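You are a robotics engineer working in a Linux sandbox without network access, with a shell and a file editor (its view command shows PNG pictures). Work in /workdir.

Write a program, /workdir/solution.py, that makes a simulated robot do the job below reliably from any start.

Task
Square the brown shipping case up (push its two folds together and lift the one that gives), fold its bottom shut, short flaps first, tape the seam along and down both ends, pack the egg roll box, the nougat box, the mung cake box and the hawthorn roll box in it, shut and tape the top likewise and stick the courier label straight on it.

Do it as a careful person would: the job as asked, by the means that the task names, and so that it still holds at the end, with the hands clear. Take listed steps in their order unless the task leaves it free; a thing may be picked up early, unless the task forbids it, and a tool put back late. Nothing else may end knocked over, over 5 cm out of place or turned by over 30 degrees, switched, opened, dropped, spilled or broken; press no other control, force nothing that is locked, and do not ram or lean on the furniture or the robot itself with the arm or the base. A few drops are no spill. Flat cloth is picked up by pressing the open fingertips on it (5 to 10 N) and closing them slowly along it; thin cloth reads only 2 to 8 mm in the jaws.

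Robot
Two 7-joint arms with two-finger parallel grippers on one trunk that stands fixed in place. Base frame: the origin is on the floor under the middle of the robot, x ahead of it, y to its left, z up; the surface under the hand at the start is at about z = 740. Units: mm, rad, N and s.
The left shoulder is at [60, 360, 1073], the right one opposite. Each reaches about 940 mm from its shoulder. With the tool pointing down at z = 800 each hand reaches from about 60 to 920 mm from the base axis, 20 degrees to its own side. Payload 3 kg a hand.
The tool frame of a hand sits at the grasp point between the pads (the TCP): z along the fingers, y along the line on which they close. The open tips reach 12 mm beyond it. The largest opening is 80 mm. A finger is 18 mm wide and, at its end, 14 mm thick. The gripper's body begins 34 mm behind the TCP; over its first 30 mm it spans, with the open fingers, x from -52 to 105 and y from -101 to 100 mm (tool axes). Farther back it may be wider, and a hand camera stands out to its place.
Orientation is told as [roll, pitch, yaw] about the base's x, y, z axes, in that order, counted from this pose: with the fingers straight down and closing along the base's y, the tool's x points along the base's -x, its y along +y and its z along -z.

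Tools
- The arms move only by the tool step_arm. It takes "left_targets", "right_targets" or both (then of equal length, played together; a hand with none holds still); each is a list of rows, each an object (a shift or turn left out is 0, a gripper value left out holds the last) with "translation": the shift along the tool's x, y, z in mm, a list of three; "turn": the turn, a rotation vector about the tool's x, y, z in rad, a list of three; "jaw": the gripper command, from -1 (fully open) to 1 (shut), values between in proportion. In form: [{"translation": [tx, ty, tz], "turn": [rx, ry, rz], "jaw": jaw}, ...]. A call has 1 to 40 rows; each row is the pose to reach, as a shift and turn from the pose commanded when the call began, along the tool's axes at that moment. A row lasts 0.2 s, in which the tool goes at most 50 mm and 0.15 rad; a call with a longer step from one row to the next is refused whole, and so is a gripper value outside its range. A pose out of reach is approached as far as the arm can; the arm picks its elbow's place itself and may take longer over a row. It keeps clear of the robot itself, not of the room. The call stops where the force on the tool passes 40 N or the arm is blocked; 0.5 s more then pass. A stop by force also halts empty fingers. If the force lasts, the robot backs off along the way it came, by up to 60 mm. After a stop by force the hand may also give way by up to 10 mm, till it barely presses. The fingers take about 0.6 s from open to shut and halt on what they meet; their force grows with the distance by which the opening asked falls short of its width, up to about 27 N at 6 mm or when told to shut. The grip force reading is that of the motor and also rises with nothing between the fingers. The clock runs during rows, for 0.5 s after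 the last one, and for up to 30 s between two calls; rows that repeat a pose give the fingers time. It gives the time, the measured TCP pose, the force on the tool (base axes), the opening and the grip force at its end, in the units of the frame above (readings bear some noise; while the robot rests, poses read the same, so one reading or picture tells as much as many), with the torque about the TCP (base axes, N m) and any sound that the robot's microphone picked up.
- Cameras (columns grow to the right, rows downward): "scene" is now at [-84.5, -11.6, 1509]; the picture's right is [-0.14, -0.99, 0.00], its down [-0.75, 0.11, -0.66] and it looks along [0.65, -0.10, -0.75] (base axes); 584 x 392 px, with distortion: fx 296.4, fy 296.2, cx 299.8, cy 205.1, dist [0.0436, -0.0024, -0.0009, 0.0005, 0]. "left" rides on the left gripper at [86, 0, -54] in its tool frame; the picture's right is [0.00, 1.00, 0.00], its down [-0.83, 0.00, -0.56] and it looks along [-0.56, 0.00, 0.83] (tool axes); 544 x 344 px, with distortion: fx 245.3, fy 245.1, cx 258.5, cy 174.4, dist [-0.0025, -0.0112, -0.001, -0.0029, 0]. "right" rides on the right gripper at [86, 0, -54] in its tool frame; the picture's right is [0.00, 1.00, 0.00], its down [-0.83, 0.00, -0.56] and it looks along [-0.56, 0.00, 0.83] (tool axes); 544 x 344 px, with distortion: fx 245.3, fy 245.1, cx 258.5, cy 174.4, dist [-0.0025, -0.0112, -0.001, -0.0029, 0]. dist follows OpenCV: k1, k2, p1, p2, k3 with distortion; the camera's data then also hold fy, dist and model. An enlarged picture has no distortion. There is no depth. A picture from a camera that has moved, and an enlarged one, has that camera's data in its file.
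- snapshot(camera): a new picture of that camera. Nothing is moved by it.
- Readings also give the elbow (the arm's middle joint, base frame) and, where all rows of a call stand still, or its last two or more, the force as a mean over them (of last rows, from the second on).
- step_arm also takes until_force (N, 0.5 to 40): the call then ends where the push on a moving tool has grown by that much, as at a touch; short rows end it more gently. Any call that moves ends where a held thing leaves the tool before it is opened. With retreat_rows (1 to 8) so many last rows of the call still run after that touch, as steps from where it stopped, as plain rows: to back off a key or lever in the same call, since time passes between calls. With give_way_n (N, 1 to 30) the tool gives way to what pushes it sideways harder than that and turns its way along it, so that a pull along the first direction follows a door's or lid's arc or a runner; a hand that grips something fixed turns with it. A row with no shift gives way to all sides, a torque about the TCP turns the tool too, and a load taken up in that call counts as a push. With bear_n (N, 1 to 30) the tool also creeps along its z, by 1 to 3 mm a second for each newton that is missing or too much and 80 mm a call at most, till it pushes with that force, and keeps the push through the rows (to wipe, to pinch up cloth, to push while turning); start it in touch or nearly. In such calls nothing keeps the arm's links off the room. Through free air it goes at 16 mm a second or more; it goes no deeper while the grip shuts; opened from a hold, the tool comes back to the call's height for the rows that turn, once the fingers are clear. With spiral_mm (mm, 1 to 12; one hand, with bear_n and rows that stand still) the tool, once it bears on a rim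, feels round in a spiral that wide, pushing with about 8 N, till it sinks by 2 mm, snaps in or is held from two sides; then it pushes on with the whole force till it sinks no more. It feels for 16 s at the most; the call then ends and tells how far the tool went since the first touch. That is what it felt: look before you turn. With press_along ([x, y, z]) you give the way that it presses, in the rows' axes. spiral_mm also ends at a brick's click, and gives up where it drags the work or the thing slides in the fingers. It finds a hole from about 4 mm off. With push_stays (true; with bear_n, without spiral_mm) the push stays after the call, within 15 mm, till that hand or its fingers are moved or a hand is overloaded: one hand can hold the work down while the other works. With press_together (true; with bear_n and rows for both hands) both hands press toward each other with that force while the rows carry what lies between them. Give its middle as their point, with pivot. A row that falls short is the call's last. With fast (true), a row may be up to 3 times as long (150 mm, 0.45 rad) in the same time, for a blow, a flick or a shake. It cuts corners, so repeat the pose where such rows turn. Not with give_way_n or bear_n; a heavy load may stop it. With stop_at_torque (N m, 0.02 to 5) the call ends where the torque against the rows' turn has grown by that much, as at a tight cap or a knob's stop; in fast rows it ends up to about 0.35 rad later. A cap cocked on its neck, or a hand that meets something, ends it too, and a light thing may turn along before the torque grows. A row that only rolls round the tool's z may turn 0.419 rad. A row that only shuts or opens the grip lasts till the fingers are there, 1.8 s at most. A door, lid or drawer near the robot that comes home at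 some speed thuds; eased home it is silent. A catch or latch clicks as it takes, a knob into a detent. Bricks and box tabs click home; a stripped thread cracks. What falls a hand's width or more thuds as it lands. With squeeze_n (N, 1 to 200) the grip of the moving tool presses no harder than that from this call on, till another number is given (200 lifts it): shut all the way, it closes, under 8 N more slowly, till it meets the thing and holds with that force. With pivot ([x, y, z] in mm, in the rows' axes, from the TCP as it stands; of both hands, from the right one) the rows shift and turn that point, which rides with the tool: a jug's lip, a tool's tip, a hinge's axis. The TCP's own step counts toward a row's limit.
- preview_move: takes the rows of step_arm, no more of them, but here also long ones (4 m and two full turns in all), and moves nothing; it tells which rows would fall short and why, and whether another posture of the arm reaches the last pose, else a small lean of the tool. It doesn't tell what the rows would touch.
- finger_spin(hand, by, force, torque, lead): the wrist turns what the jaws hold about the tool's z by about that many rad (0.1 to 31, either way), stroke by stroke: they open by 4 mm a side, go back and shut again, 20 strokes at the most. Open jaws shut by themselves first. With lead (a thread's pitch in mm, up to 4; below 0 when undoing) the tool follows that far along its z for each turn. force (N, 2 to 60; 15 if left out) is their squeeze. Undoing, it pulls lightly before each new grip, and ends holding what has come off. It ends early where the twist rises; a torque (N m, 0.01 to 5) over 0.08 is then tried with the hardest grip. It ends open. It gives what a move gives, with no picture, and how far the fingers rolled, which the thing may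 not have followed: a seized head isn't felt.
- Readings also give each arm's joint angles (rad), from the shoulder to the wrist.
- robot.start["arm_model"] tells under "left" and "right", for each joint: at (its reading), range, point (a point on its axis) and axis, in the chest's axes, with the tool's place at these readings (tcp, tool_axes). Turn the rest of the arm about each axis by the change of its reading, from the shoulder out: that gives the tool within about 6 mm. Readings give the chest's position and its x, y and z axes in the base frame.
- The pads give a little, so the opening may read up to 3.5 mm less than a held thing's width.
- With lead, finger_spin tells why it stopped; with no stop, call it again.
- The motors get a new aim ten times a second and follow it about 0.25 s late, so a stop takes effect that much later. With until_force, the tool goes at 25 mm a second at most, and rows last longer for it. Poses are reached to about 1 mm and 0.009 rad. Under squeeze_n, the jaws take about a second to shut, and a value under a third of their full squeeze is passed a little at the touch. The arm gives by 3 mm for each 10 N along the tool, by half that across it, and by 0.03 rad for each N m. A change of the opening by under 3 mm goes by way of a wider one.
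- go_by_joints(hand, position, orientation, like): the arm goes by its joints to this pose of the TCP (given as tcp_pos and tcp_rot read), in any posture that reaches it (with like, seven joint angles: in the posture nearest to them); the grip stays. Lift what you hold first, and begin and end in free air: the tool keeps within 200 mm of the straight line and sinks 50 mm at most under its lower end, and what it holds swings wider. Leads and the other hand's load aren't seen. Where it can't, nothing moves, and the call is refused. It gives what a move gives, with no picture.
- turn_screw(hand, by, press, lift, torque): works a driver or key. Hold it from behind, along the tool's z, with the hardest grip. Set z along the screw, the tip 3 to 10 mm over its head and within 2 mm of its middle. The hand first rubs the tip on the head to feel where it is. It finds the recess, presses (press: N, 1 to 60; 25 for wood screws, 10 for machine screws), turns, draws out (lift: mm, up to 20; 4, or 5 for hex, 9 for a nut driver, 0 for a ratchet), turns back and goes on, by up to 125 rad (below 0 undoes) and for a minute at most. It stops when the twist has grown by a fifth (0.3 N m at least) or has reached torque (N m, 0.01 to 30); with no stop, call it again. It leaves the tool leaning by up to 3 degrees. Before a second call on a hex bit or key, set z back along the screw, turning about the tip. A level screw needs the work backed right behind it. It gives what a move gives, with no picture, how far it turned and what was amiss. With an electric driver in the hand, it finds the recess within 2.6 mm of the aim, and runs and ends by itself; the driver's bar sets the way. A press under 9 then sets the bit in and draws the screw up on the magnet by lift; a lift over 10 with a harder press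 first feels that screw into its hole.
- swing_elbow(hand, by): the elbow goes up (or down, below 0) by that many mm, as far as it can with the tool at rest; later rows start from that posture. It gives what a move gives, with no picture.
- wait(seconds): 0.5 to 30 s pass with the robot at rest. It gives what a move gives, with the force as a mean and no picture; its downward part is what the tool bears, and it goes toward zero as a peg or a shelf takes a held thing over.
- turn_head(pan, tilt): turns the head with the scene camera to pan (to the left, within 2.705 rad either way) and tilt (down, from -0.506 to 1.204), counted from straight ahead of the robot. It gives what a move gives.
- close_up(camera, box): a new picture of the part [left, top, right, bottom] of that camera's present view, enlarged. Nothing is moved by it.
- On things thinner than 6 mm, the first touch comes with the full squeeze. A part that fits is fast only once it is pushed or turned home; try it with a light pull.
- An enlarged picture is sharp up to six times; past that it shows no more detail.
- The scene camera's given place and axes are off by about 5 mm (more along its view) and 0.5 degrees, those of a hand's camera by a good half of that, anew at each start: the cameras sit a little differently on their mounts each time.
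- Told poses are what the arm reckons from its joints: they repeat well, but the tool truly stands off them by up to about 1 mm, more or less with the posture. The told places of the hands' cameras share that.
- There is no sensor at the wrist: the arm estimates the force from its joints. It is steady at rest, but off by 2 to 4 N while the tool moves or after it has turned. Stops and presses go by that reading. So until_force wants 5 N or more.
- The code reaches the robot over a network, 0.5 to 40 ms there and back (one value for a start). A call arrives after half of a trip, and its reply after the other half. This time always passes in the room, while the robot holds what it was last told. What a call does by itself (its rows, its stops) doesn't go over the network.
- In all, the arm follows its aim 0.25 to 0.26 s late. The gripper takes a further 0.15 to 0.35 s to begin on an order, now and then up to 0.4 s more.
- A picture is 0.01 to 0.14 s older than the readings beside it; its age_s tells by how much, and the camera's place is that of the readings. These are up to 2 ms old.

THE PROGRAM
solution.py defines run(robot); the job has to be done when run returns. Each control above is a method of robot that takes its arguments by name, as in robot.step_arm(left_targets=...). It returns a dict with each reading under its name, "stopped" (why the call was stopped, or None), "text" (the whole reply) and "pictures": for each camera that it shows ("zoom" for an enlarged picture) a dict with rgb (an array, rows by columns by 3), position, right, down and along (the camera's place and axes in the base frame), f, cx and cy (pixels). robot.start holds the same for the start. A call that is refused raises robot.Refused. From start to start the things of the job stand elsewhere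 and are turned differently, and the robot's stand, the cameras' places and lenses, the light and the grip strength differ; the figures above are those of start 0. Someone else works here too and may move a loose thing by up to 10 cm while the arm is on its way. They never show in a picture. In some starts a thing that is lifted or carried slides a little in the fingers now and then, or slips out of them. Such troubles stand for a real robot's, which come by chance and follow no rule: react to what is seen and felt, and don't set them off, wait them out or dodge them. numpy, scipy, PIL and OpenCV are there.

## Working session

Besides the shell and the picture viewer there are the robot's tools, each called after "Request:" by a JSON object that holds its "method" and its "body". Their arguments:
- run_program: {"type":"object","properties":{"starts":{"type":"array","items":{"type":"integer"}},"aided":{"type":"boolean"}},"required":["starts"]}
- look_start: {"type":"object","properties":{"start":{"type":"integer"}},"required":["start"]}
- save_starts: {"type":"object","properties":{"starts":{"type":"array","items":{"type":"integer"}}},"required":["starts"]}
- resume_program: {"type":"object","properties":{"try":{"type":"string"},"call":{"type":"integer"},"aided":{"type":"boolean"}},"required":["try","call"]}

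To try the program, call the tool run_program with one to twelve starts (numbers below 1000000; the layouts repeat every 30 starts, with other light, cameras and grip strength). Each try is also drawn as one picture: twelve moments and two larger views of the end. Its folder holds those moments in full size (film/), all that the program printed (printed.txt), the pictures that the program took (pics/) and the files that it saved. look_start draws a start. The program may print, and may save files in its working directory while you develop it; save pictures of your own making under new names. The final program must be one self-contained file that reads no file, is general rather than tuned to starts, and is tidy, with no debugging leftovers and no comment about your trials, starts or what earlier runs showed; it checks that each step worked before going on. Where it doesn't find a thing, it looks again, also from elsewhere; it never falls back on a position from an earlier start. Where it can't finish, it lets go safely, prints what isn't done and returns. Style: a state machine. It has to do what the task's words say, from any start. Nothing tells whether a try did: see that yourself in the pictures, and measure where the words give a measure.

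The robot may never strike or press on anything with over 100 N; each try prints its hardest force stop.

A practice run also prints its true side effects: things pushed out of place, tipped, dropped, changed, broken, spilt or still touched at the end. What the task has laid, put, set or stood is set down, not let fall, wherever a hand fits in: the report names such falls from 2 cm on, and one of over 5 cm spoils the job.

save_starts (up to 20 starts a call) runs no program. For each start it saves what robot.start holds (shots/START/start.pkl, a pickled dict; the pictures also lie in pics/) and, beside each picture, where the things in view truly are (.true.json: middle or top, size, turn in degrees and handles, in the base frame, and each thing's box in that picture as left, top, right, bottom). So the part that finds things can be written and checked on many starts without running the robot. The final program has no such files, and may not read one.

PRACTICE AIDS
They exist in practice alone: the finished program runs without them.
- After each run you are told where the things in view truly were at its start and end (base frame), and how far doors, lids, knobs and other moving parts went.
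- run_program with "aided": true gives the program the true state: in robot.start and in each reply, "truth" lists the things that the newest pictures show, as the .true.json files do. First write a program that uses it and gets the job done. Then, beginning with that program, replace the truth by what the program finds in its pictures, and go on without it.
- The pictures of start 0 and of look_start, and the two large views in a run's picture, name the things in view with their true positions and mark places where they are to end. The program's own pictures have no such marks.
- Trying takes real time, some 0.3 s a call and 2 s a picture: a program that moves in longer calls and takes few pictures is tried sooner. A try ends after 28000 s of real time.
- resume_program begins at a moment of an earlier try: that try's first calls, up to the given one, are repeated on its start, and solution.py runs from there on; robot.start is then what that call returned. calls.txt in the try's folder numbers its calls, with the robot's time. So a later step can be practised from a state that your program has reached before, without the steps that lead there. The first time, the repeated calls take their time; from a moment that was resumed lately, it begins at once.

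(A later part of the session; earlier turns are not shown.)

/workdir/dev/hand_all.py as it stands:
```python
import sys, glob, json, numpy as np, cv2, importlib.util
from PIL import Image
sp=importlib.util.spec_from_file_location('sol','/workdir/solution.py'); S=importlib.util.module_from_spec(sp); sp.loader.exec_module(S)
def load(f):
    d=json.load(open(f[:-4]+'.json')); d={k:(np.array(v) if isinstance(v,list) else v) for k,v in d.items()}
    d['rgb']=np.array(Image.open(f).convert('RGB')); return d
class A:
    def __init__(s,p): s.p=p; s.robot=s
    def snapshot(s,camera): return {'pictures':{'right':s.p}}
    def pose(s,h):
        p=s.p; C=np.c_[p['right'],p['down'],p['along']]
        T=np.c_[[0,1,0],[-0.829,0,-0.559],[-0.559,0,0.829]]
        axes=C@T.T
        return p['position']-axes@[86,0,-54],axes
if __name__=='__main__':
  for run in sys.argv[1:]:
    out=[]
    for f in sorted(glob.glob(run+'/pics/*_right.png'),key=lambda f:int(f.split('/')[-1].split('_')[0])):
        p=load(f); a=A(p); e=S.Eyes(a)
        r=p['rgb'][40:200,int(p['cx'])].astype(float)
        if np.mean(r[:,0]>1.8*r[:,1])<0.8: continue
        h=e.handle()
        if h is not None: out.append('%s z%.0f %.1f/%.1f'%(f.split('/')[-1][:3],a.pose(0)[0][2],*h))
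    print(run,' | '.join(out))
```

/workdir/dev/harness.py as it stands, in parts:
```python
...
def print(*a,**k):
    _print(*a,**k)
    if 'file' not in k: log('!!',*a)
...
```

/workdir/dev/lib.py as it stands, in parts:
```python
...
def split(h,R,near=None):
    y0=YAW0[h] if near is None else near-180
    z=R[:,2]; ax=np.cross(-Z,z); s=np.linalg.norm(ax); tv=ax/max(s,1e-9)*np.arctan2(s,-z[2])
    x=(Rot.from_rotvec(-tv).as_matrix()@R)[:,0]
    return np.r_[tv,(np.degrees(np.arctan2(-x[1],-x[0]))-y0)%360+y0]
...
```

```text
truly, at the start (base frame, mm): brown shipping case middle [566.0, -165.0, 742.0], turned -117.0 degrees; egg roll box middle [611.0, 86.0, 767.0], turned 91.0 degrees; brown shipping case inside top [526.0, -145.0, 818.0], turned -117.0 degrees; nougat box middle [695.0, 83.0, 763.0], turned 86.0 degrees; mung cake box middle [614.0, 204.0, 765.0], turned 85.0 degrees; hawthorn roll box middle [698.0, 201.0, 766.0], turned 90.0 degrees; courier label middle [792.0, -111.0, 815.0], turned -80.0 degrees; green order tray middle [655.0, 143.0, 746.0], turned -2.0 degrees; brown shipping case front top flap middle [644.0, -206.0, 742.0], turned to 0.0 degrees (shut 90.0, open 0.0); brown shipping case back wall middle [497.0, -299.0, 751.0], turned to 178.0 degrees (shut 90.0, open 0.0); brown shipping case back top flap middle [575.0, -339.0, 751.0], turned to 0.0 degrees (shut 90.0, open 0.0); brown shipping case left top flap middle [657.0, -173.0, 748.0], turned to 0.0 degrees (shut 90.0, open 0.0); brown shipping case left wall middle [582.0, -134.0, 748.0], turned to 2.0 degrees (shut 90.0, open 0.0); brown shipping case front bottom flap middle [487.0, -125.0, 742.0], turned to 0.0 degrees (shut 90.0, open 0.0); brown shipping case back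 bottom flap middle [418.0, -258.0, 751.0], turned to 0.0 degrees (shut 90.0, open 0.0); brown shipping case left bottom flap middle [506.0, -95.0, 748.0], turned to 0.0 degrees (shut 90.0, open 0.0)
truly, at the end (base frame, mm): brown shipping case middle [512.0, -146.0, 792.0], turned -91.0 degrees; courier label middle [476.0, -144.0, 845.0], turned 0.0 degrees; red tape gun middle [522.0, -526.0, 769.0], turned 8.0 degrees; brown shipping case right top flap middle [433.0, -222.0, 839.0], turned to 89.7 degrees (shut 90.0, open 0.0); brown shipping case right wall middle [434.0, -260.0, 792.0], turned to 87.5 degrees (shut 90.0, open 0.0); brown shipping case back top flap middle [397.0, -151.0, 843.0], turned to 89.8 degrees (shut 90.0, open 0.0); brown shipping case front top flap middle [474.0, -146.0, 843.0], turned to 90.0 degrees (shut 90.0, open 0.0); brown shipping case back wall middle [358.0, -150.0, 792.0], turned to 92.5 degrees (shut 90.0, open 0.0); green order tray middle [655.0, 143.0, 746.0], turned -2.0 degrees
truly, parts that move: brown shipping case front top flap turns from 90 (shut) to 0 (open) degrees: 0 at the start, -87.4 to 90.4 on the way, 90 at the end; brown shipping case back wall turns from 90 (shut) to 0 (open) degrees: 178 at the start, 45.6 to 178 on the way, 92.5 at the end; brown shipping case back top flap turns from 90 (shut) to 0 (open) degrees: 0 at the start, -87.3 to 90.1 on the way, 89.8 at the end; brown shipping case left top flap turns from 90 (shut) to 0 (open) degrees: 0 at the start, -60.7 to 102.6 on the way, 89.7 at the end; brown shipping case left wall turns from 90 (shut) to 0 (open) degrees: 2 at the start, 2 to 134.4 on the way, 87.5 at the end; brown shipping case front bottom flap turns from 90 (shut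) to 0 (open) degrees: 0 at the start, -63.9 to 90.3 on the way, 90 at the end; brown shipping case back bottom flap turns from 90 (shut) to 0 (open) degrees: 0 at the start, -63.6 to 90.4 on the way, 90 at the end; brown shipping case left bottom flap turns from 90 (shut) to 0 (open) degrees: 0 at the start, 0 to 117.5 on the way, 89.7 at the end

start 59: the program ran to its end; ended at 1132 s after 544 calls; force stops 0; side effects: none; picture: runs/084_start59/film.png
truly, at the start (base frame, mm): brown shipping case middle [616.0, -219.0, 742.0], turned -70.0 degrees; egg roll box middle [654.0, 205.0, 767.0], turned -108.0 degrees; brown shipping case inside top [574.0, -234.0, 818.0], turned -70.0 degrees; nougat box middle [576.0, 236.0, 763.0], turned -113.0 degrees; mung cake box middle [612.0, 95.0, 765.0], turned -114.0 degrees; hawthorn roll box middle [534.0, 125.0, 766.0], turned -109.0 degrees; courier label middle [874.0, -131.0, 815.0], turned -117.0 degrees; green order tray middle [594.0, 165.0, 746.0], turned 159.0 degrees; brown shipping case left bottom flap middle [524.0, -215.0, 748.0], turned to 0.0 degrees (shut 90.0, open 0.0); brown shipping case front bottom flap middle [533.0, -249.0, 742.0], turned to 0.0 degrees (shut 90.0, open 0.0); brown shipping case back bottom flap middle [584.0, -390.0, 751.0], turned to 0.0 degrees (shut 90.0, open 0.0); brown shipping case left wall middle [604.0, -186.0, 748.0], turned to 2.0 degrees (shut 90.0, open 0.0); brown shipping case back wall middle [667.0, -360.0, 751.0], turned to 178.0 degrees (shut 90.0, open 0.0); brown shipping case left top flap middle [684.0, -157.0, 748.0], turned to 0.0 degrees (shut 90.0, open 0.0); brown shipping case front top flap middle [700.0, -188.0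, 742.0], turned to 0.0 degrees (shut 90.0, open 0.0); brown shipping case back top flap middle [751.0, -329.0, 751.0], turned to 0.0 degrees (shut 90.0, open 0.0)
truly, at the end (base frame, mm): brown shipping case middle [553.0, -143.0, 792.0], turned -90.0 degrees; courier label middle [516.0, -143.0, 845.0], turned 0.0 degrees; brown shipping case right top flap middle [475.0, -218.0, 839.0], turned to 89.7 degrees (shut 90.0, open 0.0); brown shipping case right wall middle [476.0, -257.0, 792.0], turned to 88.2 degrees (shut 90.0, open 0.0); red tape gun middle [644.0, -584.0, 769.0], turned -8.0 degrees; green order tray middle [594.0, 165.0, 746.0], turned 159.0 degrees; brown shipping case back top flap middle [438.0, -147.0, 843.0], turned to 89.9 degrees (shut 90.0, open 0.0); brown shipping case front top flap middle [515.0, -143.0, 843.0], turned to 90.0 degrees (shut 90.0, open 0.0); brown shipping case back wall middle [399.0, -147.0, 792.0], turned to 91.8 degrees (shut 90.0, open 0.0); brown shipping case back bottom flap middle [438.0, -147.0, 742.0], turned to 90.0 degrees (shut 90.0, open 0.0)
truly, parts that move: brown shipping case left bottom flap turns from 90 (shut) to 0 (open) degrees: 0 at the start, 0 to 117.4 on the way, 89.7 at the end; brown shipping case front bottom flap turns from 90 (shut) to 0 (open) degrees: 0 at the start, -63 to 90.3 on the way, 90 at the end; brown shipping case back bottom flap turns from 90 (shut) to 0 (open) degrees: 0 at the start, -63.4 to 90.4 on the way, 90 at the end; brown shipping case left wall turns from 90 (shut) to 0 (open) degrees: 2 at the start, 2 to 134.3 on the way, 88.2 at the end; brown shipping case back wall turns from 90 (shut) to 0 (open) degrees: 178 at the start, 45.7 to 178 on the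 way, 91.8 at the end; brown shipping case left top flap turns from 90 (shut) to 0 (open) degrees: 0 at the start, -60.8 to 102.6 on the way, 89.7 at the end; brown shipping case front top flap turns from 90 (shut) to 0 (open) degrees: 0 at the start, -86.9 to 90.4 on the way, 90 at the end; brown shipping case back top flap turns from 90 (shut) to 0 (open) degrees: 0 at the start, -87.5 to 90.3 on the way, 89.9 at the end
Setback while taping the bottom: the gun has slid too far in the fingers.

start 64: the program ran to its end; ended at 995 s after 485 calls; force stops 0; side effects: none; picture: runs/084_start64/film.png
truly, at the start (base frame, mm): brown shipping case middle [447.0, -212.0, 742.0], turned -90.0 degrees; egg roll box middle [327.0, 180.0, 767.0], turned 8.0 degrees; brown shipping case inside top [402.0, -212.0, 818.0], turned -90.0 degrees; nougat box middle [335.0, 97.0, 763.0], turned 3.0 degrees; mung cake box middle [445.0, 191.0, 765.0], turned 2.0 degrees; hawthorn roll box middle [452.0, 107.0, 766.0], turned 7.0 degrees; courier label middle [635.0, -163.0, 815.0], turned -96.0 degrees; brown shipping case back top flap middle [535.0, -362.0, 751.0], turned to 0.0 degrees (shut 90.0, open 0.0); brown shipping case back wall middle [446.0, -362.0, 751.0], turned to 178.0 degrees (shut 90.0, open 0.0); brown shipping case front top flap middle [535.0, -213.0, 742.0], turned to 0.0 degrees (shut 90.0, open 0.0); brown shipping case left top flap middle [532.0, -177.0, 748.0], turned to 0.0 degrees (shut 90.0, open 0.0); brown shipping case back bottom flap middle [357.0, -362.0, 751.0], turned to 0.0 degrees (shut 90.0, open 0.0); brown shipping case left wall middle [447.0, -177.0, 748.0], turned to 2.0 degrees (shut 90.0, open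 0.0); label feeder middle [672.0, -167.0, 777.0], turned -96.0 degrees; red tape gun middle [429.0, -558.0, 769.0], turned 3.0 degrees; brown shipping case front bottom flap middle [358.0, -212.0, 742.0], turned to 0.0 degrees (shut 90.0, open 0.0)
truly, at the end (base frame, mm): brown shipping case middle [455.0, -144.0, 792.0], turned -90.0 degrees; courier label middle [419.0, -144.0, 845.0], turned 0.0 degrees; red tape gun middle [430.0, -559.0, 769.0], turned 3.0 degrees; brown shipping case right top flap middle [376.0, -221.0, 839.0], turned to 89.7 degrees (shut 90.0, open 0.0); brown shipping case right wall middle [378.0, -259.0, 792.0], turned to 87.5 degrees (shut 90.0, open 0.0); green order tray middle [390.0, 144.0, 746.0], turned -85.0 degrees; brown shipping case front top flap middle [417.0, -144.0, 843.0], turned to 89.9 degrees (shut 90.0, open 0.0); brown shipping case back top flap middle [340.0, -150.0, 843.0], turned to 89.7 degrees (shut 90.0, open 0.0); brown shipping case back wall middle [301.0, -150.0, 792.0], turned to 92.5 degrees (shut 90.0, open 0.0); shipping case leaflet middle [821.0, -494.0, 873.0], turned -87.0 degrees
truly, parts that move: brown shipping case back top flap turns from 90 (shut) to 0 (open) degrees: 0 at the start, -87.4 to 90 on the way, 89.7 at the end; brown shipping case back wall turns from 90 (shut) to 0 (open) degrees: 178 at the start, 45.7 to 178 on the way, 92.5 at the end; brown shipping case front top flap turns from 90 (shut) to 0 (open) degrees: 0 at the start, -87.1 to 90.4 on the way, 89.9 at the end; brown shipping case left top flap turns from 90 (shut) to 0 (open) degrees: 0 at the start, -65.7 to 102.6 on the way, 89.7 at the end; brown shipping case back bottom flap turns from 90 (shut) to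 0 (open) degrees: 0 at the start, -63.4 to 90.4 on the way, 90 at the end; brown shipping case left wall turns from 90 (shut) to 0 (open) degrees: 2 at the start, 2 to 134.3 on the way, 87.5 at the end; brown shipping case front bottom flap turns from 90 (shut) to 0 (open) degrees: 0 at the start, -63.2 to 90.3 on the way, 90 at the end; brown shipping case left bottom flap turns from 90 (shut) to 0 (open) degrees: 0 at the start, 0 to 115.2 on the way, 89.7 at the end

start 66: the program ran to its end; ended at 1071 s after 547 calls; force stops 0; side effects: none; picture: runs/084_start66/film.png
truly, at the start (base frame, mm): egg roll box middle [805.0, 77.0, 767.0], turned -168.0 degrees; brown shipping case inside top [458.0, -171.0, 818.0], turned -71.0 degrees; nougat box middle [792.0, 160.0, 763.0], turned -173.0 degrees; mung cake box middle [688.0, 59.0, 765.0], turned -174.0 degrees; hawthorn roll box middle [676.0, 142.0, 766.0], turned -169.0 degrees; courier label middle [686.0, -171.0, 815.0], turned -77.0 degrees; green order tray middle [740.0, 109.0, 746.0], turned 99.0 degrees; brown shipping case back wall middle [549.0, -298.0, 751.0], turned to 178.0 degrees (shut 90.0, open 0.0); brown shipping case back bottom flap middle [465.0, -327.0, 751.0], turned to 0.0 degrees (shut 90.0, open 0.0); brown shipping case back top flap middle [633.0, -269.0, 751.0], turned to 0.0 degrees (shut 90.0, open 0.0); brown shipping case left wall middle [488.0, -123.0, 748.0], turned to 2.0 degrees (shut 90.0, open 0.0); brown shipping case front bottom flap middle [416.0, -185.0, 742.0], turned to 0.0 degrees (shut 90.0, open 0.0); brown shipping case left bottom flap middle [408.0, -151.0, 748.0], turned to 0.0 degrees (shut 90.0, open 0.0); brown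 shipping case front top flap middle [584.0, -127.0, 742.0], turned to 0.0 degrees (shut 90.0, open 0.0); brown shipping case left top flap middle [569.0, -95.0, 748.0], turned to 0.0 degrees (shut 90.0, open 0.0); label feeder middle [723.0, -163.0, 777.0], turned -77.0 degrees
truly, at the end (base frame, mm): brown shipping case middle [453.0, -142.0, 792.0], turned -89.0 degrees; courier label middle [415.0, -144.0, 845.0], turned 1.0 degrees; red tape gun middle [557.0, -523.0, 769.0], turned -17.0 degrees; brown shipping case right top flap middle [375.0, -220.0, 839.0], turned to 89.8 degrees (shut 90.0, open 0.0); brown shipping case right wall middle [377.0, -258.0, 792.0], turned to 87.5 degrees (shut 90.0, open 0.0); brown shipping case front top flap middle [414.0, -142.0, 843.0], turned to 90.1 degrees (shut 90.0, open 0.0); brown shipping case back top flap middle [337.0, -150.0, 843.0], turned to 90.0 degrees (shut 90.0, open 0.0); brown shipping case back wall middle [299.0, -150.0, 792.0], turned to 92.5 degrees (shut 90.0, open 0.0)
truly, parts that move: brown shipping case back wall turns from 90 (shut) to 0 (open) degrees: 178 at the start, 45.6 to 178 on the way, 92.5 at the end; brown shipping case back bottom flap turns from 90 (shut) to 0 (open) degrees: 0 at the start, -64.1 to 90.4 on the way, 90 at the end; brown shipping case back top flap turns from 90 (shut) to 0 (open) degrees: 0 at the start, -87.2 to 90.3 on the way, 90 at the end; brown shipping case left wall turns from 90 (shut) to 0 (open) degrees: 2 at the start, 2 to 134.4 on the way, 87.5 at the end; brown shipping case front bottom flap turns from 90 (shut) to 0 (open) degrees: 0 at the start, -63 to 90.3 on the way, 90 at the end; brown shipping case left bottom flap turns from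 90 (shut) to 0 (open) degrees: 0 at the start, 0 to 117.3 on the way, 89.7 at the end; brown shipping case front top flap turns from 90 (shut) to 0 (open) degrees: 0 at the start, -86.9 to 90.4 on the way, 90.1 at the end; brown shipping case left top flap turns from 90 (shut) to 0 (open) degrees: 0 at the start, -55.6 to 102.6 on the way, 89.8 at the end
Setback while packing the boxes: a move was cut short (stopped in row 7 (left hand): the held thing left the tool; the commanded pose is now the measured one).
Setback while packing the boxes: a move was cut short (stopped in row 8 (left hand): the held thing left the tool; the commanded pose is now the measured one).
Setback while putting the tape gun back: the gun has slipped out of the fingers.

start 68: the program ran to its end; ended at 1045 s after 510 calls; force stops 0; side effects: none; picture: runs/084_start68/film.png
truly, at the start (base frame, mm): brown shipping case middle [519.0, -22.0, 742.0], turned -129.0 degrees; egg roll box middle [610.0, 275.0, 767.0], turned 59.0 degrees; brown shipping case inside top [484.0, 5.0, 818.0], turned -129.0 degrees; nougat box middle [679.0, 228.0, 763.0], turned 54.0 degrees; mung cake box middle [677.0, 372.0, 765.0], turned 53.0 degrees; hawthorn roll box middle [746.0, 325.0, 766.0], turned 58.0 degrees; courier label middle [763.0, -17.0, 815.0], turned -62.0 degrees; brown shipping case left top flap middle [607.0, -48.0, 748.0], turned to 0.0 degrees (shut 90.0, open 0.0); brown shipping case front top flap middle [588.0, -78.0, 742.0], turned to 0.0 degrees (shut 90.0, open 0.0); label feeder middle [796.0, 1.0, 777.0], turned -62.0 degrees; brown shipping case back top flap middle [495.0, -195.0, 751.0], turned to 0.0 degrees (shut 90.0, open 0.0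); green order tray middle [678.0, 300.0, 746.0], turned -34.0 degrees; brown shipping case left wall middle [540.0, 5.0, 748.0], turned to 2.0 degrees (shut 90.0, open 0.0); shipping case leaflet middle [887.0, -336.0, 873.0], turned -73.0 degrees; brown shipping case back wall middle [425.0, -140.0, 751.0], turned to 178.0 degrees (shut 90.0, open 0.0); brown shipping case left bottom flap middle [474.0, 58.0, 748.0], turned to 0.0 degrees (shut 90.0, open 0.0)
truly, at the end (base frame, mm): brown shipping case middle [465.0, -143.0, 792.0], turned -90.0 degrees; courier label middle [424.0, -145.0, 845.0], turned -1.0 degrees; red tape gun middle [550.0, -406.0, 769.0], turned -26.0 degrees; brown shipping case right top flap middle [386.0, -219.0, 839.0], turned to 89.7 degrees (shut 90.0, open 0.0); brown shipping case right wall middle [387.0, -257.0, 792.0], turned to 87.5 degrees (shut 90.0, open 0.0); brown shipping case front top flap middle [427.0, -142.0, 843.0], turned to 89.9 degrees (shut 90.0, open 0.0); brown shipping case back top flap middle [349.0, -148.0, 843.0], turned to 89.7 degrees (shut 90.0, open 0.0); green order tray middle [678.0, 300.0, 746.0], turned -34.0 degrees; brown shipping case back wall middle [311.0, -148.0, 792.0], turned to 92.5 degrees (shut 90.0, open 0.0); brown shipping case left wall middle [389.0, -34.0, 792.0], turned to 87.5 degrees (shut 90.0, open 0.0)
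truly, parts that move: brown shipping case left top flap turns from 90 (shut) to 0 (open) degrees: 0 at the start, -66.6 to 102.6 on the way, 89.7 at the end; brown shipping case front top flap turns from 90 (shut) to 0 (open) degrees: 0 at the start, -87 to 90.4 on the way, 89.9 at the end; brown shipping case back top flap turns from 90 (shut) to 0 (open) degrees: 0 at the start, -87.2 to 90.1 on the way, 89.7 at the end; brown shipping case left wall turns from 90 (shut) to 0 (open) degrees: 2 at the start, 2 to 134.3 on the way, 87.5 at the end; brown shipping case back wall turns from 90 (shut) to 0 (open) degrees: 178 at the start, 45.7 to 178 on the way, 92.5 at the end; brown shipping case left bottom flap turns from 90 (shut) to 0 (open) degrees: 0 at the start, 0 to 114.7 on the way, 89.7 at the end; brown shipping case front bottom flap turns from 90 (shut) to 0 (open) degrees: 0 at the start, -62.4 to 90.1 on the way, 90 at the end; brown shipping case right top flap turns from 90 (shut) to 0 (open) degrees: -0 at the start, -57.1 to 108.7 on the way, 89.7 at the end

start 69: the program ran to its end; ended at 978 s after 480 calls; force stops 0; side effects: none; picture: runs/084_start69/film.png
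truly, at the start (base frame, mm): brown shipping case middle [579.0, -88.0, 742.0], turned -106.0 degrees; egg roll box middle [605.0, 165.0, 767.0], turned 88.0 degrees; brown shipping case inside top [536.0, -76.0, 818.0], turned -106.0 degrees; nougat box middle [688.0, 158.0, 763.0], turned 83.0 degrees; mung cake box middle [614.0, 282.0, 765.0], turned 82.0 degrees; hawthorn roll box middle [698.0, 275.0, 766.0], turned 87.0 degrees; courier label middle [824.0, -34.0, 815.0], turned -109.0 degrees; brown shipping case back wall middle [537.0, -232.0, 751.0], turned to 178.0 degrees (shut 90.0, open 0.0); brown shipping case back top flap middle [623.0, -257.0, 751.0], turned to 0.0 degrees (shut 90.0, open 0.0); brown shipping case back bottom flap middle [452.0, -208.0, 751.0], turned to 0.0 degrees (shut 90.0, open 0.0); brown shipping case front top flap middle [664.0, -113.0, 742.0], turned to 0.0 degrees (shut 90.0, open 0.0); brown shipping case left wall middle [589.0, -54.0, 748.0], turned to 2.0 degrees (shut 90.0, open 0.0); brown shipping case left top flap middle [670.0, -78.0, 748.0], turned to 0.0 degrees (shut 90.0, open 0.0); brown shipping case front bottom flap middle [494.0, -64.0, 742.0], turned to 0.0 degrees (shut 90.0, open 0.0); brown shipping case left bottom flap middle [507.0, -31.0, 748.0], turned to 0.0 degrees (shut 90.0, open 0.0); green order tray middle [651.0, 220.0, 746.0], turned -5.0 degrees
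truly, at the end (base frame, mm): brown shipping case middle [508.0, -146.0, 792.0], turned -91.0 degrees; courier label middle [469.0, -148.0, 845.0], turned -1.0 degrees; brown shipping case right top flap middle [428.0, -222.0, 839.0], turned to 89.8 degrees (shut 90.0, open 0.0); brown shipping case right wall middle [429.0, -260.0, 792.0], turned to 87.5 degrees (shut 90.0, open 0.0); red tape gun middle [600.0, -522.0, 769.0], turned -1.0 degrees; brown shipping case back top flap middle [392.0, -151.0, 843.0], turned to 89.9 degrees (shut 90.0, open 0.0); brown shipping case front top flap middle [469.0, -146.0, 843.0], turned to 90.1 degrees (shut 90.0, open 0.0); green order tray middle [651.0, 220.0, 746.0], turned -5.0 degrees; brown shipping case back wall middle [354.0, -150.0, 792.0], turned to 92.5 degrees (shut 90.0, open 0.0)
truly, parts that move: brown shipping case back wall turns from 90 (shut) to 0 (open) degrees: 178 at the start, 45.5 to 178 on the way, 92.5 at the end; brown shipping case back top flap turns from 90 (shut) to 0 (open) degrees: 0 at the start, -88.1 to 90.3 on the way, 89.9 at the end; brown shipping case back bottom flap turns from 90 (shut) to 0 (open) degrees: 0 at the start, -63.7 to 90.4 on the way, 90 at the end; brown shipping case front top flap turns from 90 (shut) to 0 (open) degrees: 0 at the start, -88.2 to 90.4 on the way, 90.1 at the end; brown shipping case left wall turns from 90 (shut) to 0 (open) degrees: 2 at the start, 2 to 134.5 on the way, 87.5 at the end; brown shipping case left top flap turns from 90 (shut) to 0 (open) degrees: 0 at the start, -58.4 to 102.7 on the way, 89.7 at the end; brown shipping case front bottom flap turns from 90 (shut) to 0 (open) degrees: 0 at the start, -63 to 90.3 on the way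, 90 at the end; brown shipping case left bottom flap turns from 90 (shut) to 0 (open) degrees: 0 at the start, 0 to 120.4 on the way, 89.7 at the end

start 75: the program ran to its end; ended at 1318 s after 657 calls; force stops 1, the hardest at 40 N; side effects: none; picture: runs/084_start75/film.png
truly, at the start (base frame, mm): brown shipping case middle [456.0, -35.0, 742.0], turned -85.0 degrees; egg roll box middle [571.0, 351.0, 767.0], turned -60.0 degrees; brown shipping case inside top [411.0, -39.0, 818.0], turned -85.0 degrees; nougat box middle [496.0, 313.0, 763.0], turned -65.0 degrees; mung cake box middle [624.0, 246.0, 765.0], turned -66.0 degrees; hawthorn roll box middle [549.0, 208.0, 766.0], turned -61.0 degrees; courier label middle [672.0, 5.0, 815.0], turned -101.0 degrees; green order tray middle [560.0, 279.0, 746.0], turned -153.0 degrees; brown shipping case back top flap middle [558.0, -176.0, 751.0], turned to 0.0 degrees (shut 90.0, open 0.0); brown shipping case back wall middle [470.0, -184.0, 751.0], turned to 178.0 degrees (shut 90.0, open 0.0); brown shipping case front top flap middle [544.0, -26.0, 742.0], turned to 0.0 degrees (shut 90.0, open 0.0); label feeder middle [710.0, -3.0, 777.0], turned -101.0 degrees; brown shipping case left top flap middle [537.0, 8.0, 748.0], turned to 0.0 degrees (shut 90.0, open 0.0); brown shipping case left wall middle [452.0, 0.0, 748.0], turned to 2.0 degrees (shut 90.0, open 0.0); shipping case leaflet middle [796.0, -309.0, 873.0], turned -91.0 degrees; brown shipping case back bottom flap middle [382.0, -192.0, 751.0], turned to 0.0 degrees (shut 90.0, open 0.0)
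truly, at the end (base frame, mm): brown shipping case middle [454.0, -146.0, 792.0], turned -91.0 degrees; courier label middle [414.0, -149.0, 845.0], turned -1.0 degrees; red tape gun middle [475.0, -483.0, 769.0], turned -18.0 degrees; brown shipping case right top flap middle [375.0, -222.0, 839.0], turned to 89.7 degrees (shut 90.0, open 0.0); green order tray middle [560.0, 279.0, 746.0], turned -153.0 degrees; brown shipping case right wall middle [376.0, -260.0, 792.0], turned to 87.4 degrees (shut 90.0, open 0.0); brown shipping case front top flap middle [416.0, -145.0, 843.0], turned to 89.8 degrees (shut 90.0, open 0.0); brown shipping case back top flap middle [339.0, -151.0, 843.0], turned to 89.7 degrees (shut 90.0, open 0.0); brown shipping case back wall middle [300.0, -150.0, 792.0], turned to 92.6 degrees (shut 90.0, open 0.0)
truly, parts that move: brown shipping case back top flap turns from 90 (shut) to 0 (open) degrees: 0 at the start, -87.2 to 90.1 on the way, 89.7 at the end; brown shipping case back wall turns from 90 (shut) to 0 (open) degrees: 178 at the start, 45.5 to 178 on the way, 92.6 at the end; brown shipping case front top flap turns from 90 (shut) to 0 (open) degrees: 0 at the start, -87.2 to 90.4 on the way, 89.8 at the end; brown shipping case left top flap turns from 90 (shut) to 0 (open) degrees: 0 at the start, -64.6 to 102.6 on the way, 89.7 at the end; brown shipping case left wall turns from 90 (shut) to 0 (open) degrees: 2 at the start, 2 to 134.5 on the way, 87.4 at the end; brown shipping case back bottom flap turns from 90 (shut) to 0 (open) degrees: 0 at the start, -63.1 to 90.4 on the way, 90 at the end; brown shipping case right bottom flap turns from 90 (shut) to 0 (open) degrees: -0 at the start, -0 to 120.4 on the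 way, 89.7 at the end; brown shipping case right wall turns from 90 (shut) to 0 (open) degrees: 2 at the start, 2 to 91.6 on the way, 87.4 at the end
Setback while taping the top: a move was cut short (stopped in row 10 (right hand): the force on the tool passed its limit at 40 N (the readings are from after the stop); the commanded pose is now the measured one).
Setback while taping the top: a move was cut short (stopped in row 7 (right hand): the held thing left the tool; the commanded pose is now the measured one).

start 78: the program ran to its end; ended at 997 s after 489 calls; force stops 0; side effects: none; picture: runs/084_start78/film.png
truly, at the start (base frame, mm): brown shipping case middle [609.0, -204.0, 742.0], turned -84.0 degrees; egg roll box middle [659.0, 253.0, 767.0], turned -35.0 degrees; brown shipping case inside top [565.0, -208.0, 818.0], turned -84.0 degrees; nougat box middle [608.0, 187.0, 763.0], turned -40.0 degrees; mung cake box middle [752.0, 180.0, 765.0], turned -41.0 degrees; hawthorn roll box middle [701.0, 114.0, 766.0], turned -36.0 degrees; courier label middle [824.0, -168.0, 815.0], turned -60.0 degrees; green order tray middle [680.0, 183.0, 746.0], turned -128.0 degrees; brown shipping case front bottom flap middle [521.0, -212.0, 742.0], turned to 0.0 degrees (shut 90.0, open 0.0); brown shipping case left bottom flap middle [521.0, -177.0, 748.0], turned to 0.0 degrees (shut 90.0, open 0.0); brown shipping case back bottom flap middle [536.0, -362.0, 751.0], turned to 0.0 degrees (shut 90.0, open 0.0); brown shipping case left wall middle [606.0, -169.0, 748.0], turned to 2.0 degrees (shut 90.0, open 0.0); brown shipping case back wall middle [624.0, -353.0, 751.0], turned to 178.0 degrees (shut 90.0, open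 0.0); brown shipping case left top flap middle [690.0, -160.0, 748.0], turned to 0.0 degrees (shut 90.0, open 0.0); brown shipping case front top flap middle [698.0, -195.0, 742.0], turned to 0.0 degrees (shut 90.0, open 0.0); brown shipping case back top flap middle [712.0, -344.0, 751.0], turned to 0.0 degrees (shut 90.0, open 0.0)
truly, at the end (base frame, mm): brown shipping case middle [555.0, -143.0, 792.0], turned -90.0 degrees; courier label middle [518.0, -142.0, 845.0], turned 0.0 degrees; brown shipping case right top flap middle [477.0, -219.0, 839.0], turned to 89.7 degrees (shut 90.0, open 0.0); brown shipping case right wall middle [478.0, -258.0, 792.0], turned to 87.5 degrees (shut 90.0, open 0.0); red tape gun middle [628.0, -604.0, 769.0], turned -22.0 degrees; brown shipping case back top flap middle [440.0, -149.0, 843.0], turned to 89.9 degrees (shut 90.0, open 0.0); brown shipping case front top flap middle [517.0, -143.0, 843.0], turned to 90.0 degrees (shut 90.0, open 0.0); brown shipping case back wall middle [402.0, -149.0, 792.0], turned to 92.5 degrees (shut 90.0, open 0.0); green order tray middle [680.0, 183.0, 746.0], turned -128.0 degrees; brown shipping case back bottom flap middle [440.0, -149.0, 742.0], turned to 90.0 degrees (shut 90.0, open 0.0)
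truly, parts that move: brown shipping case front bottom flap turns from 90 (shut) to 0 (open) degrees: 0 at the start, -62.7 to 90.3 on the way, 90 at the end; brown shipping case left bottom flap turns from 90 (shut) to 0 (open) degrees: 0 at the start, 0 to 116.1 on the way, 89.7 at the end; brown shipping case back bottom flap turns from 90 (shut) to 0 (open) degrees: 0 at the start, -63.8 to 90.4 on the way, 90 at the end; brown shipping case left wall turns from 90 (shut) to 0 (open) degrees: 2 at the start, 2 to 134.5 on the way, 87.5 at the end; brown shipping case back wall turns from 90 (shut) to 0 (open) degrees: 178 at the start, 45.5 to 178 on the way, 92.5 at the end; brown shipping case left top flap turns from 90 (shut) to 0 (open) degrees: 0 at the start, -66.9 to 102.6 on the way, 89.7 at the end; brown shipping case front top flap turns from 90 (shut) to 0 (open) degrees: 0 at the start, -86.7 to 90.4 on the way, 90 at the end; brown shipping case back top flap turns from 90 (shut) to 0 (open) degrees: 0 at the start, -87.5 to 90.3 on the way, 89.9 at the end

start 92: the program ran to its end; ended at 1030 s after 512 calls; force stops 0; side effects: none; picture: runs/084_start92/film.png
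truly, at the start (base frame, mm): brown shipping case middle [479.0, -204.0, 742.0], turned -105.0 degrees; egg roll box middle [758.0, 6.0, 767.0], turned 149.0 degrees; brown shipping case inside top [436.0, -193.0, 818.0], turned -105.0 degrees; nougat box middle [805.0, 75.0, 763.0], turned 144.0 degrees; mung cake box middle [660.0, 72.0, 765.0], turned 143.0 degrees; hawthorn roll box middle [708.0, 141.0, 766.0], turned 148.0 degrees; courier label middle [756.0, -147.0, 815.0], turned -98.0 degrees; brown shipping case back wall middle [439.0, -349.0, 751.0], turned to 178.0 degrees (shut 90.0, open 0.0); brown shipping case back top flap middle [525.0, -373.0, 751.0], turned to 0.0 degrees (shut 90.0, open 0.0); brown shipping case back bottom flap middle [353.0, -325.0, 751.0], turned to 0.0 degrees (shut 90.0, open 0.0); brown shipping case front top flap middle [565.0, -228.0, 742.0], turned to 0.0 degrees (shut 90.0, open 0.0); green order tray middle [733.0, 74.0, 746.0], turned 56.0 degrees; brown shipping case left wall middle [488.0, -171.0, 748.0], turned to 2.0 degrees (shut 90.0, open 0.0); brown shipping case left top flap middle [570.0, -193.0, 748.0], turned to 0.0 degrees (shut 90.0, open 0.0); brown shipping case front bottom flap middle [393.0, -181.0, 742.0], turned to 0.0 degrees (shut 90.0, open 0.0); brown shipping case left bottom flap middle [406.0, -148.0, 748.0], turned to 0.0 degrees (shut 90.0, open 0.0)
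truly, at the end (base frame, mm): brown shipping case middle [454.0, -140.0, 792.0], turned -90.0 degrees; courier label middle [415.0, -141.0, 845.0], turned 0.0 degrees; red tape gun middle [553.0, -521.0, 769.0], turned 5.0 degrees; brown shipping case right top flap middle [376.0, -217.0, 839.0], turned to 89.7 degrees (shut 90.0, open 0.0); brown shipping case right wall middle [378.0, -256.0, 792.0], turned to 87.5 degrees (shut 90.0, open 0.0); brown shipping case front top flap middle [416.0, -140.0, 843.0], turned to 89.9 degrees (shut 90.0, open 0.0); brown shipping case back top flap middle [339.0, -147.0, 843.0], turned to 89.7 degrees (shut 90.0, open 0.0); brown shipping case back wall middle [301.0, -147.0, 792.0], turned to 92.5 degrees (shut 90.0, open 0.0); brown shipping case left wall middle [377.0, -32.0, 792.0], turned to 87.5 degrees (shut 90.0, open 0.0)
truly, parts that move: brown shipping case back wall turns from 90 (shut) to 0 (open) degrees: 178 at the start, 45.5 to 178 on the way, 92.5 at the end; brown shipping case back top flap turns from 90 (shut) to 0 (open) degrees: 0 at the start, -87.2 to 90.2 on the way, 89.7 at the end; brown shipping case back bottom flap turns from 90 (shut) to 0 (open) degrees: 0 at the start, -63.3 to 90.4 on the way, 90 at the end; brown shipping case front top flap turns from 90 (shut) to 0 (open) degrees: 0 at the start, -87.5 to 90.4 on the way, 89.9 at the end; brown shipping case left wall turns from 90 (shut) to 0 (open) degrees: 2 at the start, 2 to 134.5 on the way, 87.5 at the end; brown shipping case left top flap turns from 90 (shut) to 0 (open) degrees: 0 at the start, -64.1 to 102.6 on the way, 89.7 at the end; brown shipping case front bottom flap turns from 90 (shut) to 0 (open) degrees: 0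 at the start, -62.8 to 90.3 on the way, 90 at the end; brown shipping case left bottom flap turns from 90 (shut) to 0 (open) degrees: 0 at the start, 0 to 117.1 on the way, 89.7 at the end
```

```bash
cd /workdir; python3 dev/chk.py 084; python3 dev/hand_all.py runs/084_start75 runs/084_start59 runs/084_start49
```

```text
runs/084_start75 020 z840 -2.1/61.8 | 025 z769 -1.1/-9.6 | 027 z789 -1.3/-9.6 | 031 z800 -1.3/-9.7 | 162 z839 -1.2/60.6 | 167 z769 -0.8/-9.6 | 169 z790 -0.8/-9.6 | 176 z1102 -4.4/-9.3 | 223 z1019 -4.4/-9.6 | 400 z839 -1.1/60.4 | 404 z769 -1.0/-10.2 | 406 z789 -1.1/-10.1 | 413 z1103 -2.1/-9.8 | 457 z1019 -2.2/-9.8 | 471 z840 -1.0/61.0 | 475 z769 -0.8/-9.7 | 477 z789 -0.8/-9.6 | 480 z799 -0.9/-9.5 | 509 z839 -1.1/60.2 | 513 z769 -0.9/-9.8 | 515 z789 -0.9/-9.8 | 533 z839 -1.2/60.5 | 537 z769 -0.9/-9.9 | 539 z789 -1.0/-9.9 | 542 z799 -1.0/-9.9 | 571 z839 -1.2/60.5 | 575 z769 -1.1/-9.5 | 577 z789 -1.2/-9.5 | 584 z1102 -2.6/-9.3 | 633 z1019 -1.5/-9.1 | 701 z840 -1.0/60.9 | 705 z769 -1.0/-9.9 | 707 z790 -0.9/-9.9 | 710 z799 -1.1/-9.8
runs/084_start59 019 z840 0.1/61.0 | 024 z770 -0.2/-7.6 | 026 z789 -0.2/-7.7 | 030 z800 -0.4/-7.6 | 161 z839 -0.4/61.0 | 165 z770 -0.5/-7.6 | 167 z790 -0.5/-7.6 | 174 z1102 -18.9/-8.9 | 185 z1019 -19.0/-8.9 | 221 z839 0.1/60.8 | 226 z770 -0.6/-7.3 | 228 z789 -0.5/-7.4 | 235 z1102 -2.9/-7.6 | 285 z1020 -3.3/-7.3 | 458 z839 -0.0/61.6 | 462 z769 -0.2/-8.1 | 464 z790 -0.2/-8.1 | 470 z1102 -1.8/-8.3 | 516 z1019 -2.6/-8.1 | 584 z839 0.5/60.8 | 588 z770 -0.4/-7.6 | 590 z789 -0.5/-7.5 | 593 z799 -0.5/-7.5
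runs/084_start49 025 z839 -0.7/53.9 | 030 z770 -0.5/-15.9 | 032 z789 -0.7/-15.9 | 036 z799 -0.6/-16.1 | 157 z839 -1.3/53.9 | 161 z770 -0.6/-16.0 | 163 z790 -0.6/-15.9 | 182 z840 -0.7/54.3 | 186 z770 -0.2/-15.6 | 188 z790 -0.3/-15.5 | 191 z799 -0.3/-15.5 | 223 z840 -1.1/54.3 | 227 z770 -0.1/-15.5 | 229 z790 -0.1/-15.4 | 236 z1102 -0.7/-15.4 | 286 z1020 -0.9/-15.3 | 472 z840 -1.3/53.9 | 476 z770 -0.3/-15.6 | 478 z789 -0.3/-15.6 | 485 z1102 -0.6/-15.5 | 530 z1019 -0.8/-15.5 | 598 z840 -1.0/54.7 | 602 z770 -0.3/-16.0 | 604 z788 -0.6/-1.0 | 614 z840 -1.0/54.1 | 618 z770 -0.3/-15.8 | 620 z789 -0.3/-15.8 | 623 z800 -4.1/-15.8
```

View /tmp/chk0.png

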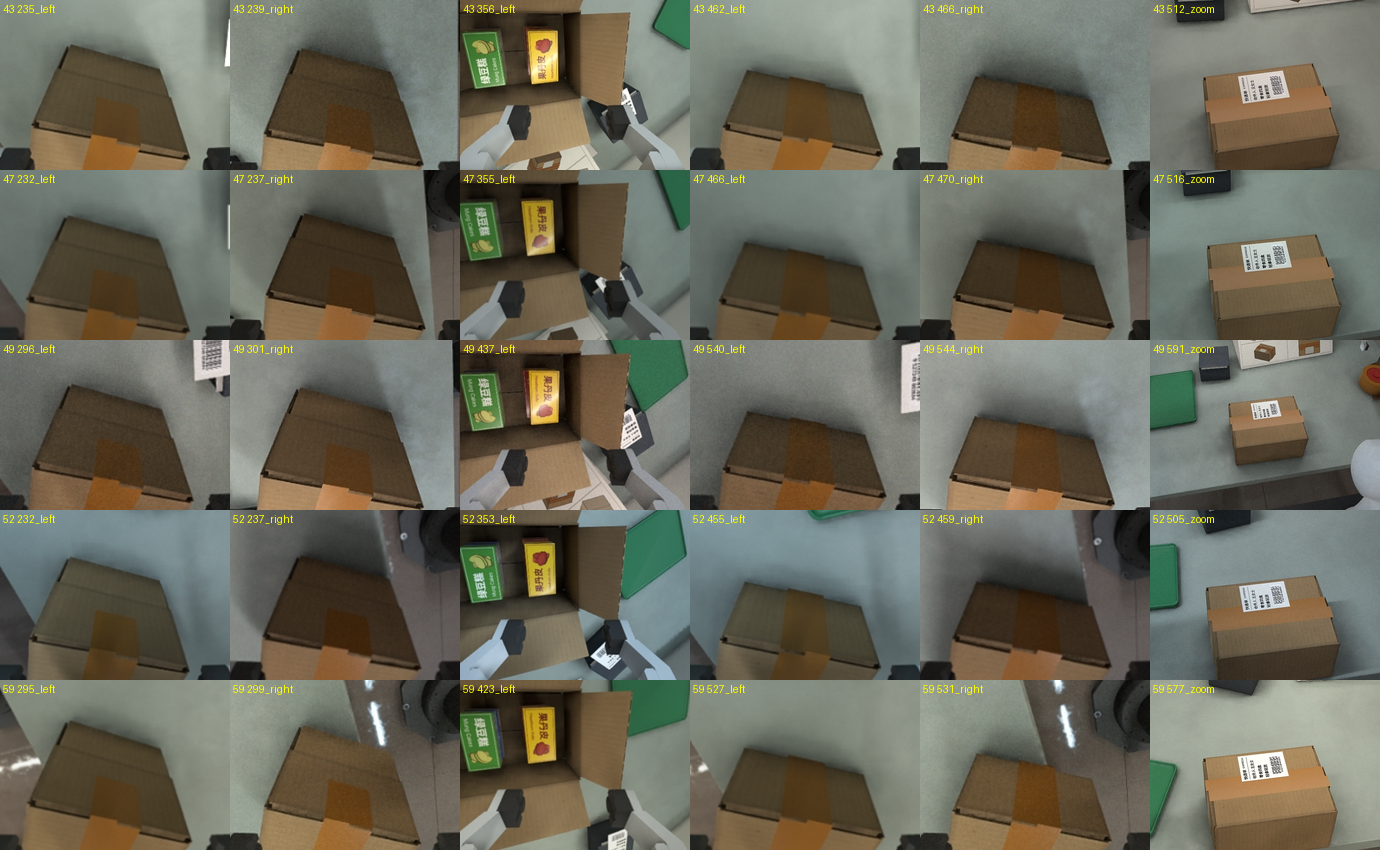

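View /tmp/chk1.png

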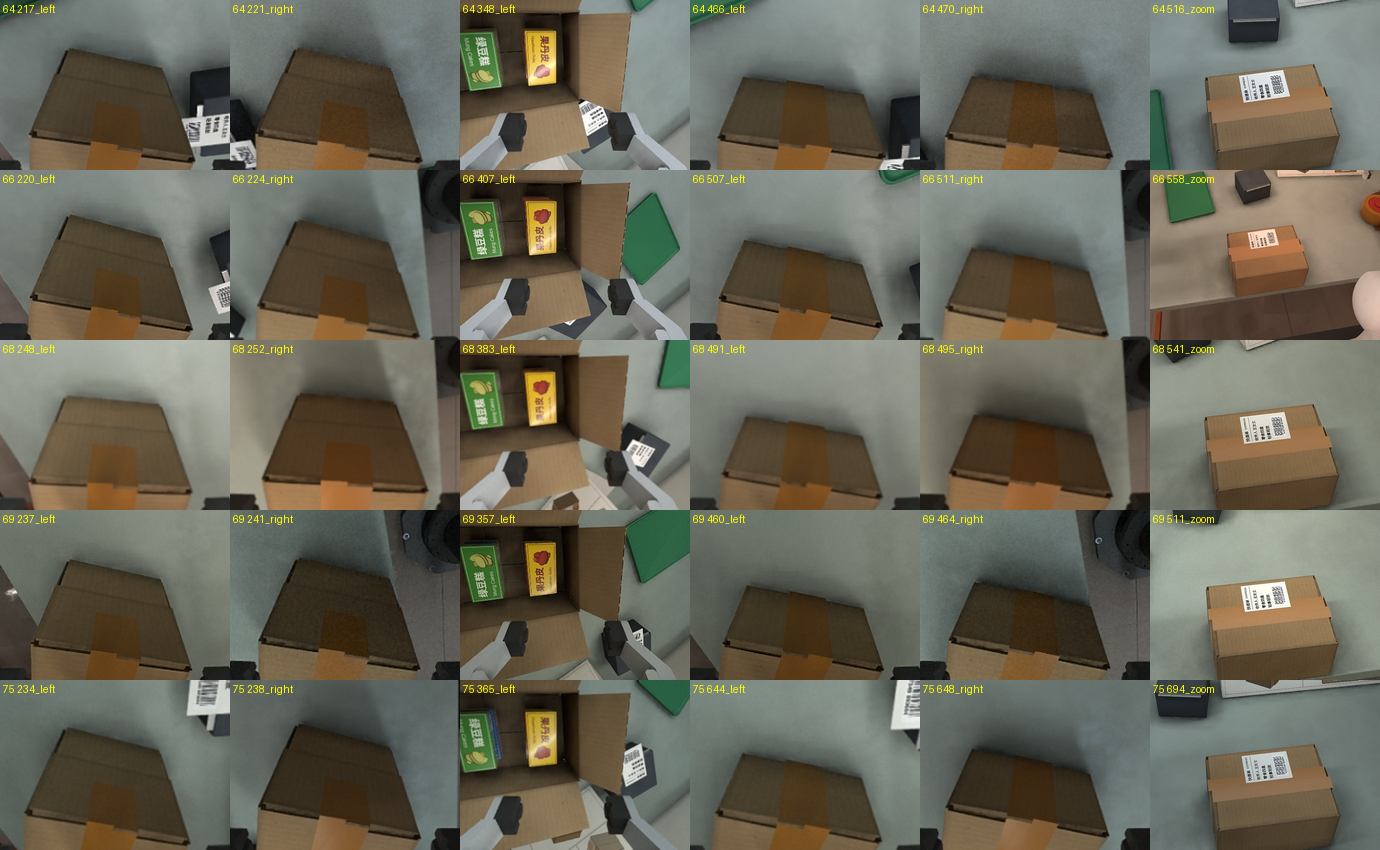

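View /tmp/chk2.png

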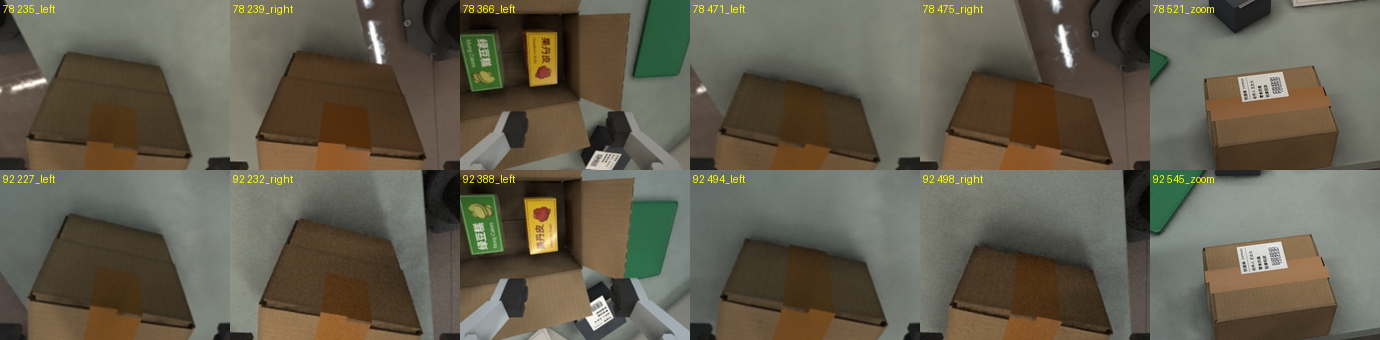

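```bash
cd /workdir && R=runs/084_start75; ls $R/pics | grep png | awk -F_ '$1>=395 && $1<=520' | tr '\n' ' '; echo; sed -n 372,432p $R/calls.txt | tr '\n' ';' | sed 's/ s / /g'; echo; ls $R/film; python3 - <<'EOF'
import glob,json,numpy as np
from PIL import Image,ImageDraw
rows=[]
for s in (49,66,75):
    fs=sorted(glob.glob(f'/workdir/runs/084_start{s}/pics/*_left.png'),key=lambda f:int(f.split('/')[-1].split('_')[0]))
    g=[f for f in fs if (lambda p:1000<p[2]<1075 and p[1]<-60 and abs(p[2]-1067)>3)(json.load(open(f[:-4]+'.json'))['position']) and int(f.split('/')[-1][:3])>100]
    print(s,[f.split('/')[-1][:3] for f in g]); rows.append(g)
W=max(map(len,rows)); w,h=1380//W,int(1380//W*284/380)
M=Image.new('RGB',(w*W,h*3))
for j,g in enumerate(rows):
    for i,f in enumerate(g):
        im=Image.open(f).convert('RGB'); a,b=im.size; im=im.crop((a//2-190,60,a//2+190,b)).resize((w,h)); ImageDraw.Draw(im).text((2,2),f.split('start')[1][:2]+' '+f.split('/')[-1][:3],fill=(255,255,0)); M.paste(im,(w*i,h*j))
M.save('/tmp/m.png')
EOF
```

```text
395_zoom.png 398_right.png 400_right.png 404_right.png 406_right.png 413_right.png 457_right.png 465_zoom.png 466_zoom.png 469_right.png 471_right.png 475_right.png 477_right.png 480_right.png 487_zoom.png 501_right.png 504_zoom.png 507_right.png 509_right.png 513_right.png 515_right.png 
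372 746.7 step_arm;373 752.9 step_arm;374 756.6 step_arm;375 757.9 step_arm;376 759.2 step_arm;377 760.6 step_arm;378 761.9 step_arm;379 763.2 step_arm;380 766.8 step_arm;381 769.1 step_arm;382 771.0 step_arm;383 778.1 step_arm;384 785.7 step_arm;385 787.0 step_arm;386 788.3 step_arm;387 789.6 step_arm;388 791.0 step_arm;389 792.3 step_arm;390 795.4 step_arm;391 799.8 step_arm;392 801.7 step_arm;393 803.6 step_arm;394 805.6 step_arm;395 807.5 step_arm;396 809.4 step_arm;397 812.0 step_arm;398 813.1 step_arm;399 815.6 step_arm;400 818.9 step_arm;401 820.8 go_by_joints;402 829.3 step_arm;403 835.0 step_arm;404 835.8 step_arm;405 836.5 step_arm;406 836.5 snapshot;407 839.2 step_arm;408 841.5 step_arm;409 843.3 step_arm;410 844.9 go_by_joints;411 845.9 step_arm;412 846.6 go_by_joints;413 846.6 close_up;414 847.7 close_up;415 850.8 step_arm;416 852.6 step_arm;417 852.7 snapshot;418 853.8 step_arm;419 853.8 snapshot;420 854.6 step_arm;421 857.1 step_arm;422 859.9 step_arm;423 859.9 snapshot;424 861.3 step_arm;425 861.3 snapshot;426 862.8 step_arm;427 863.8 step_arm;428 863.8 snapshot;429 864.7 step_arm;430 866.7 step_arm;431 869.7 step_arm;432 870.9 step_arm;
00_0s.png
01_29s.png
02_81s.png
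03_125s.png
04_203s.png
05_292s.png
06_465s.png
07_642s.png
08_800s.png
09_937s.png
10_1163s.png
11_1318s.png
49 ['350', '372', '394', '417', '437']
66 ['275', '315', '339', '360', '386', '407']
75 ['287', '310', '332', '365']
```

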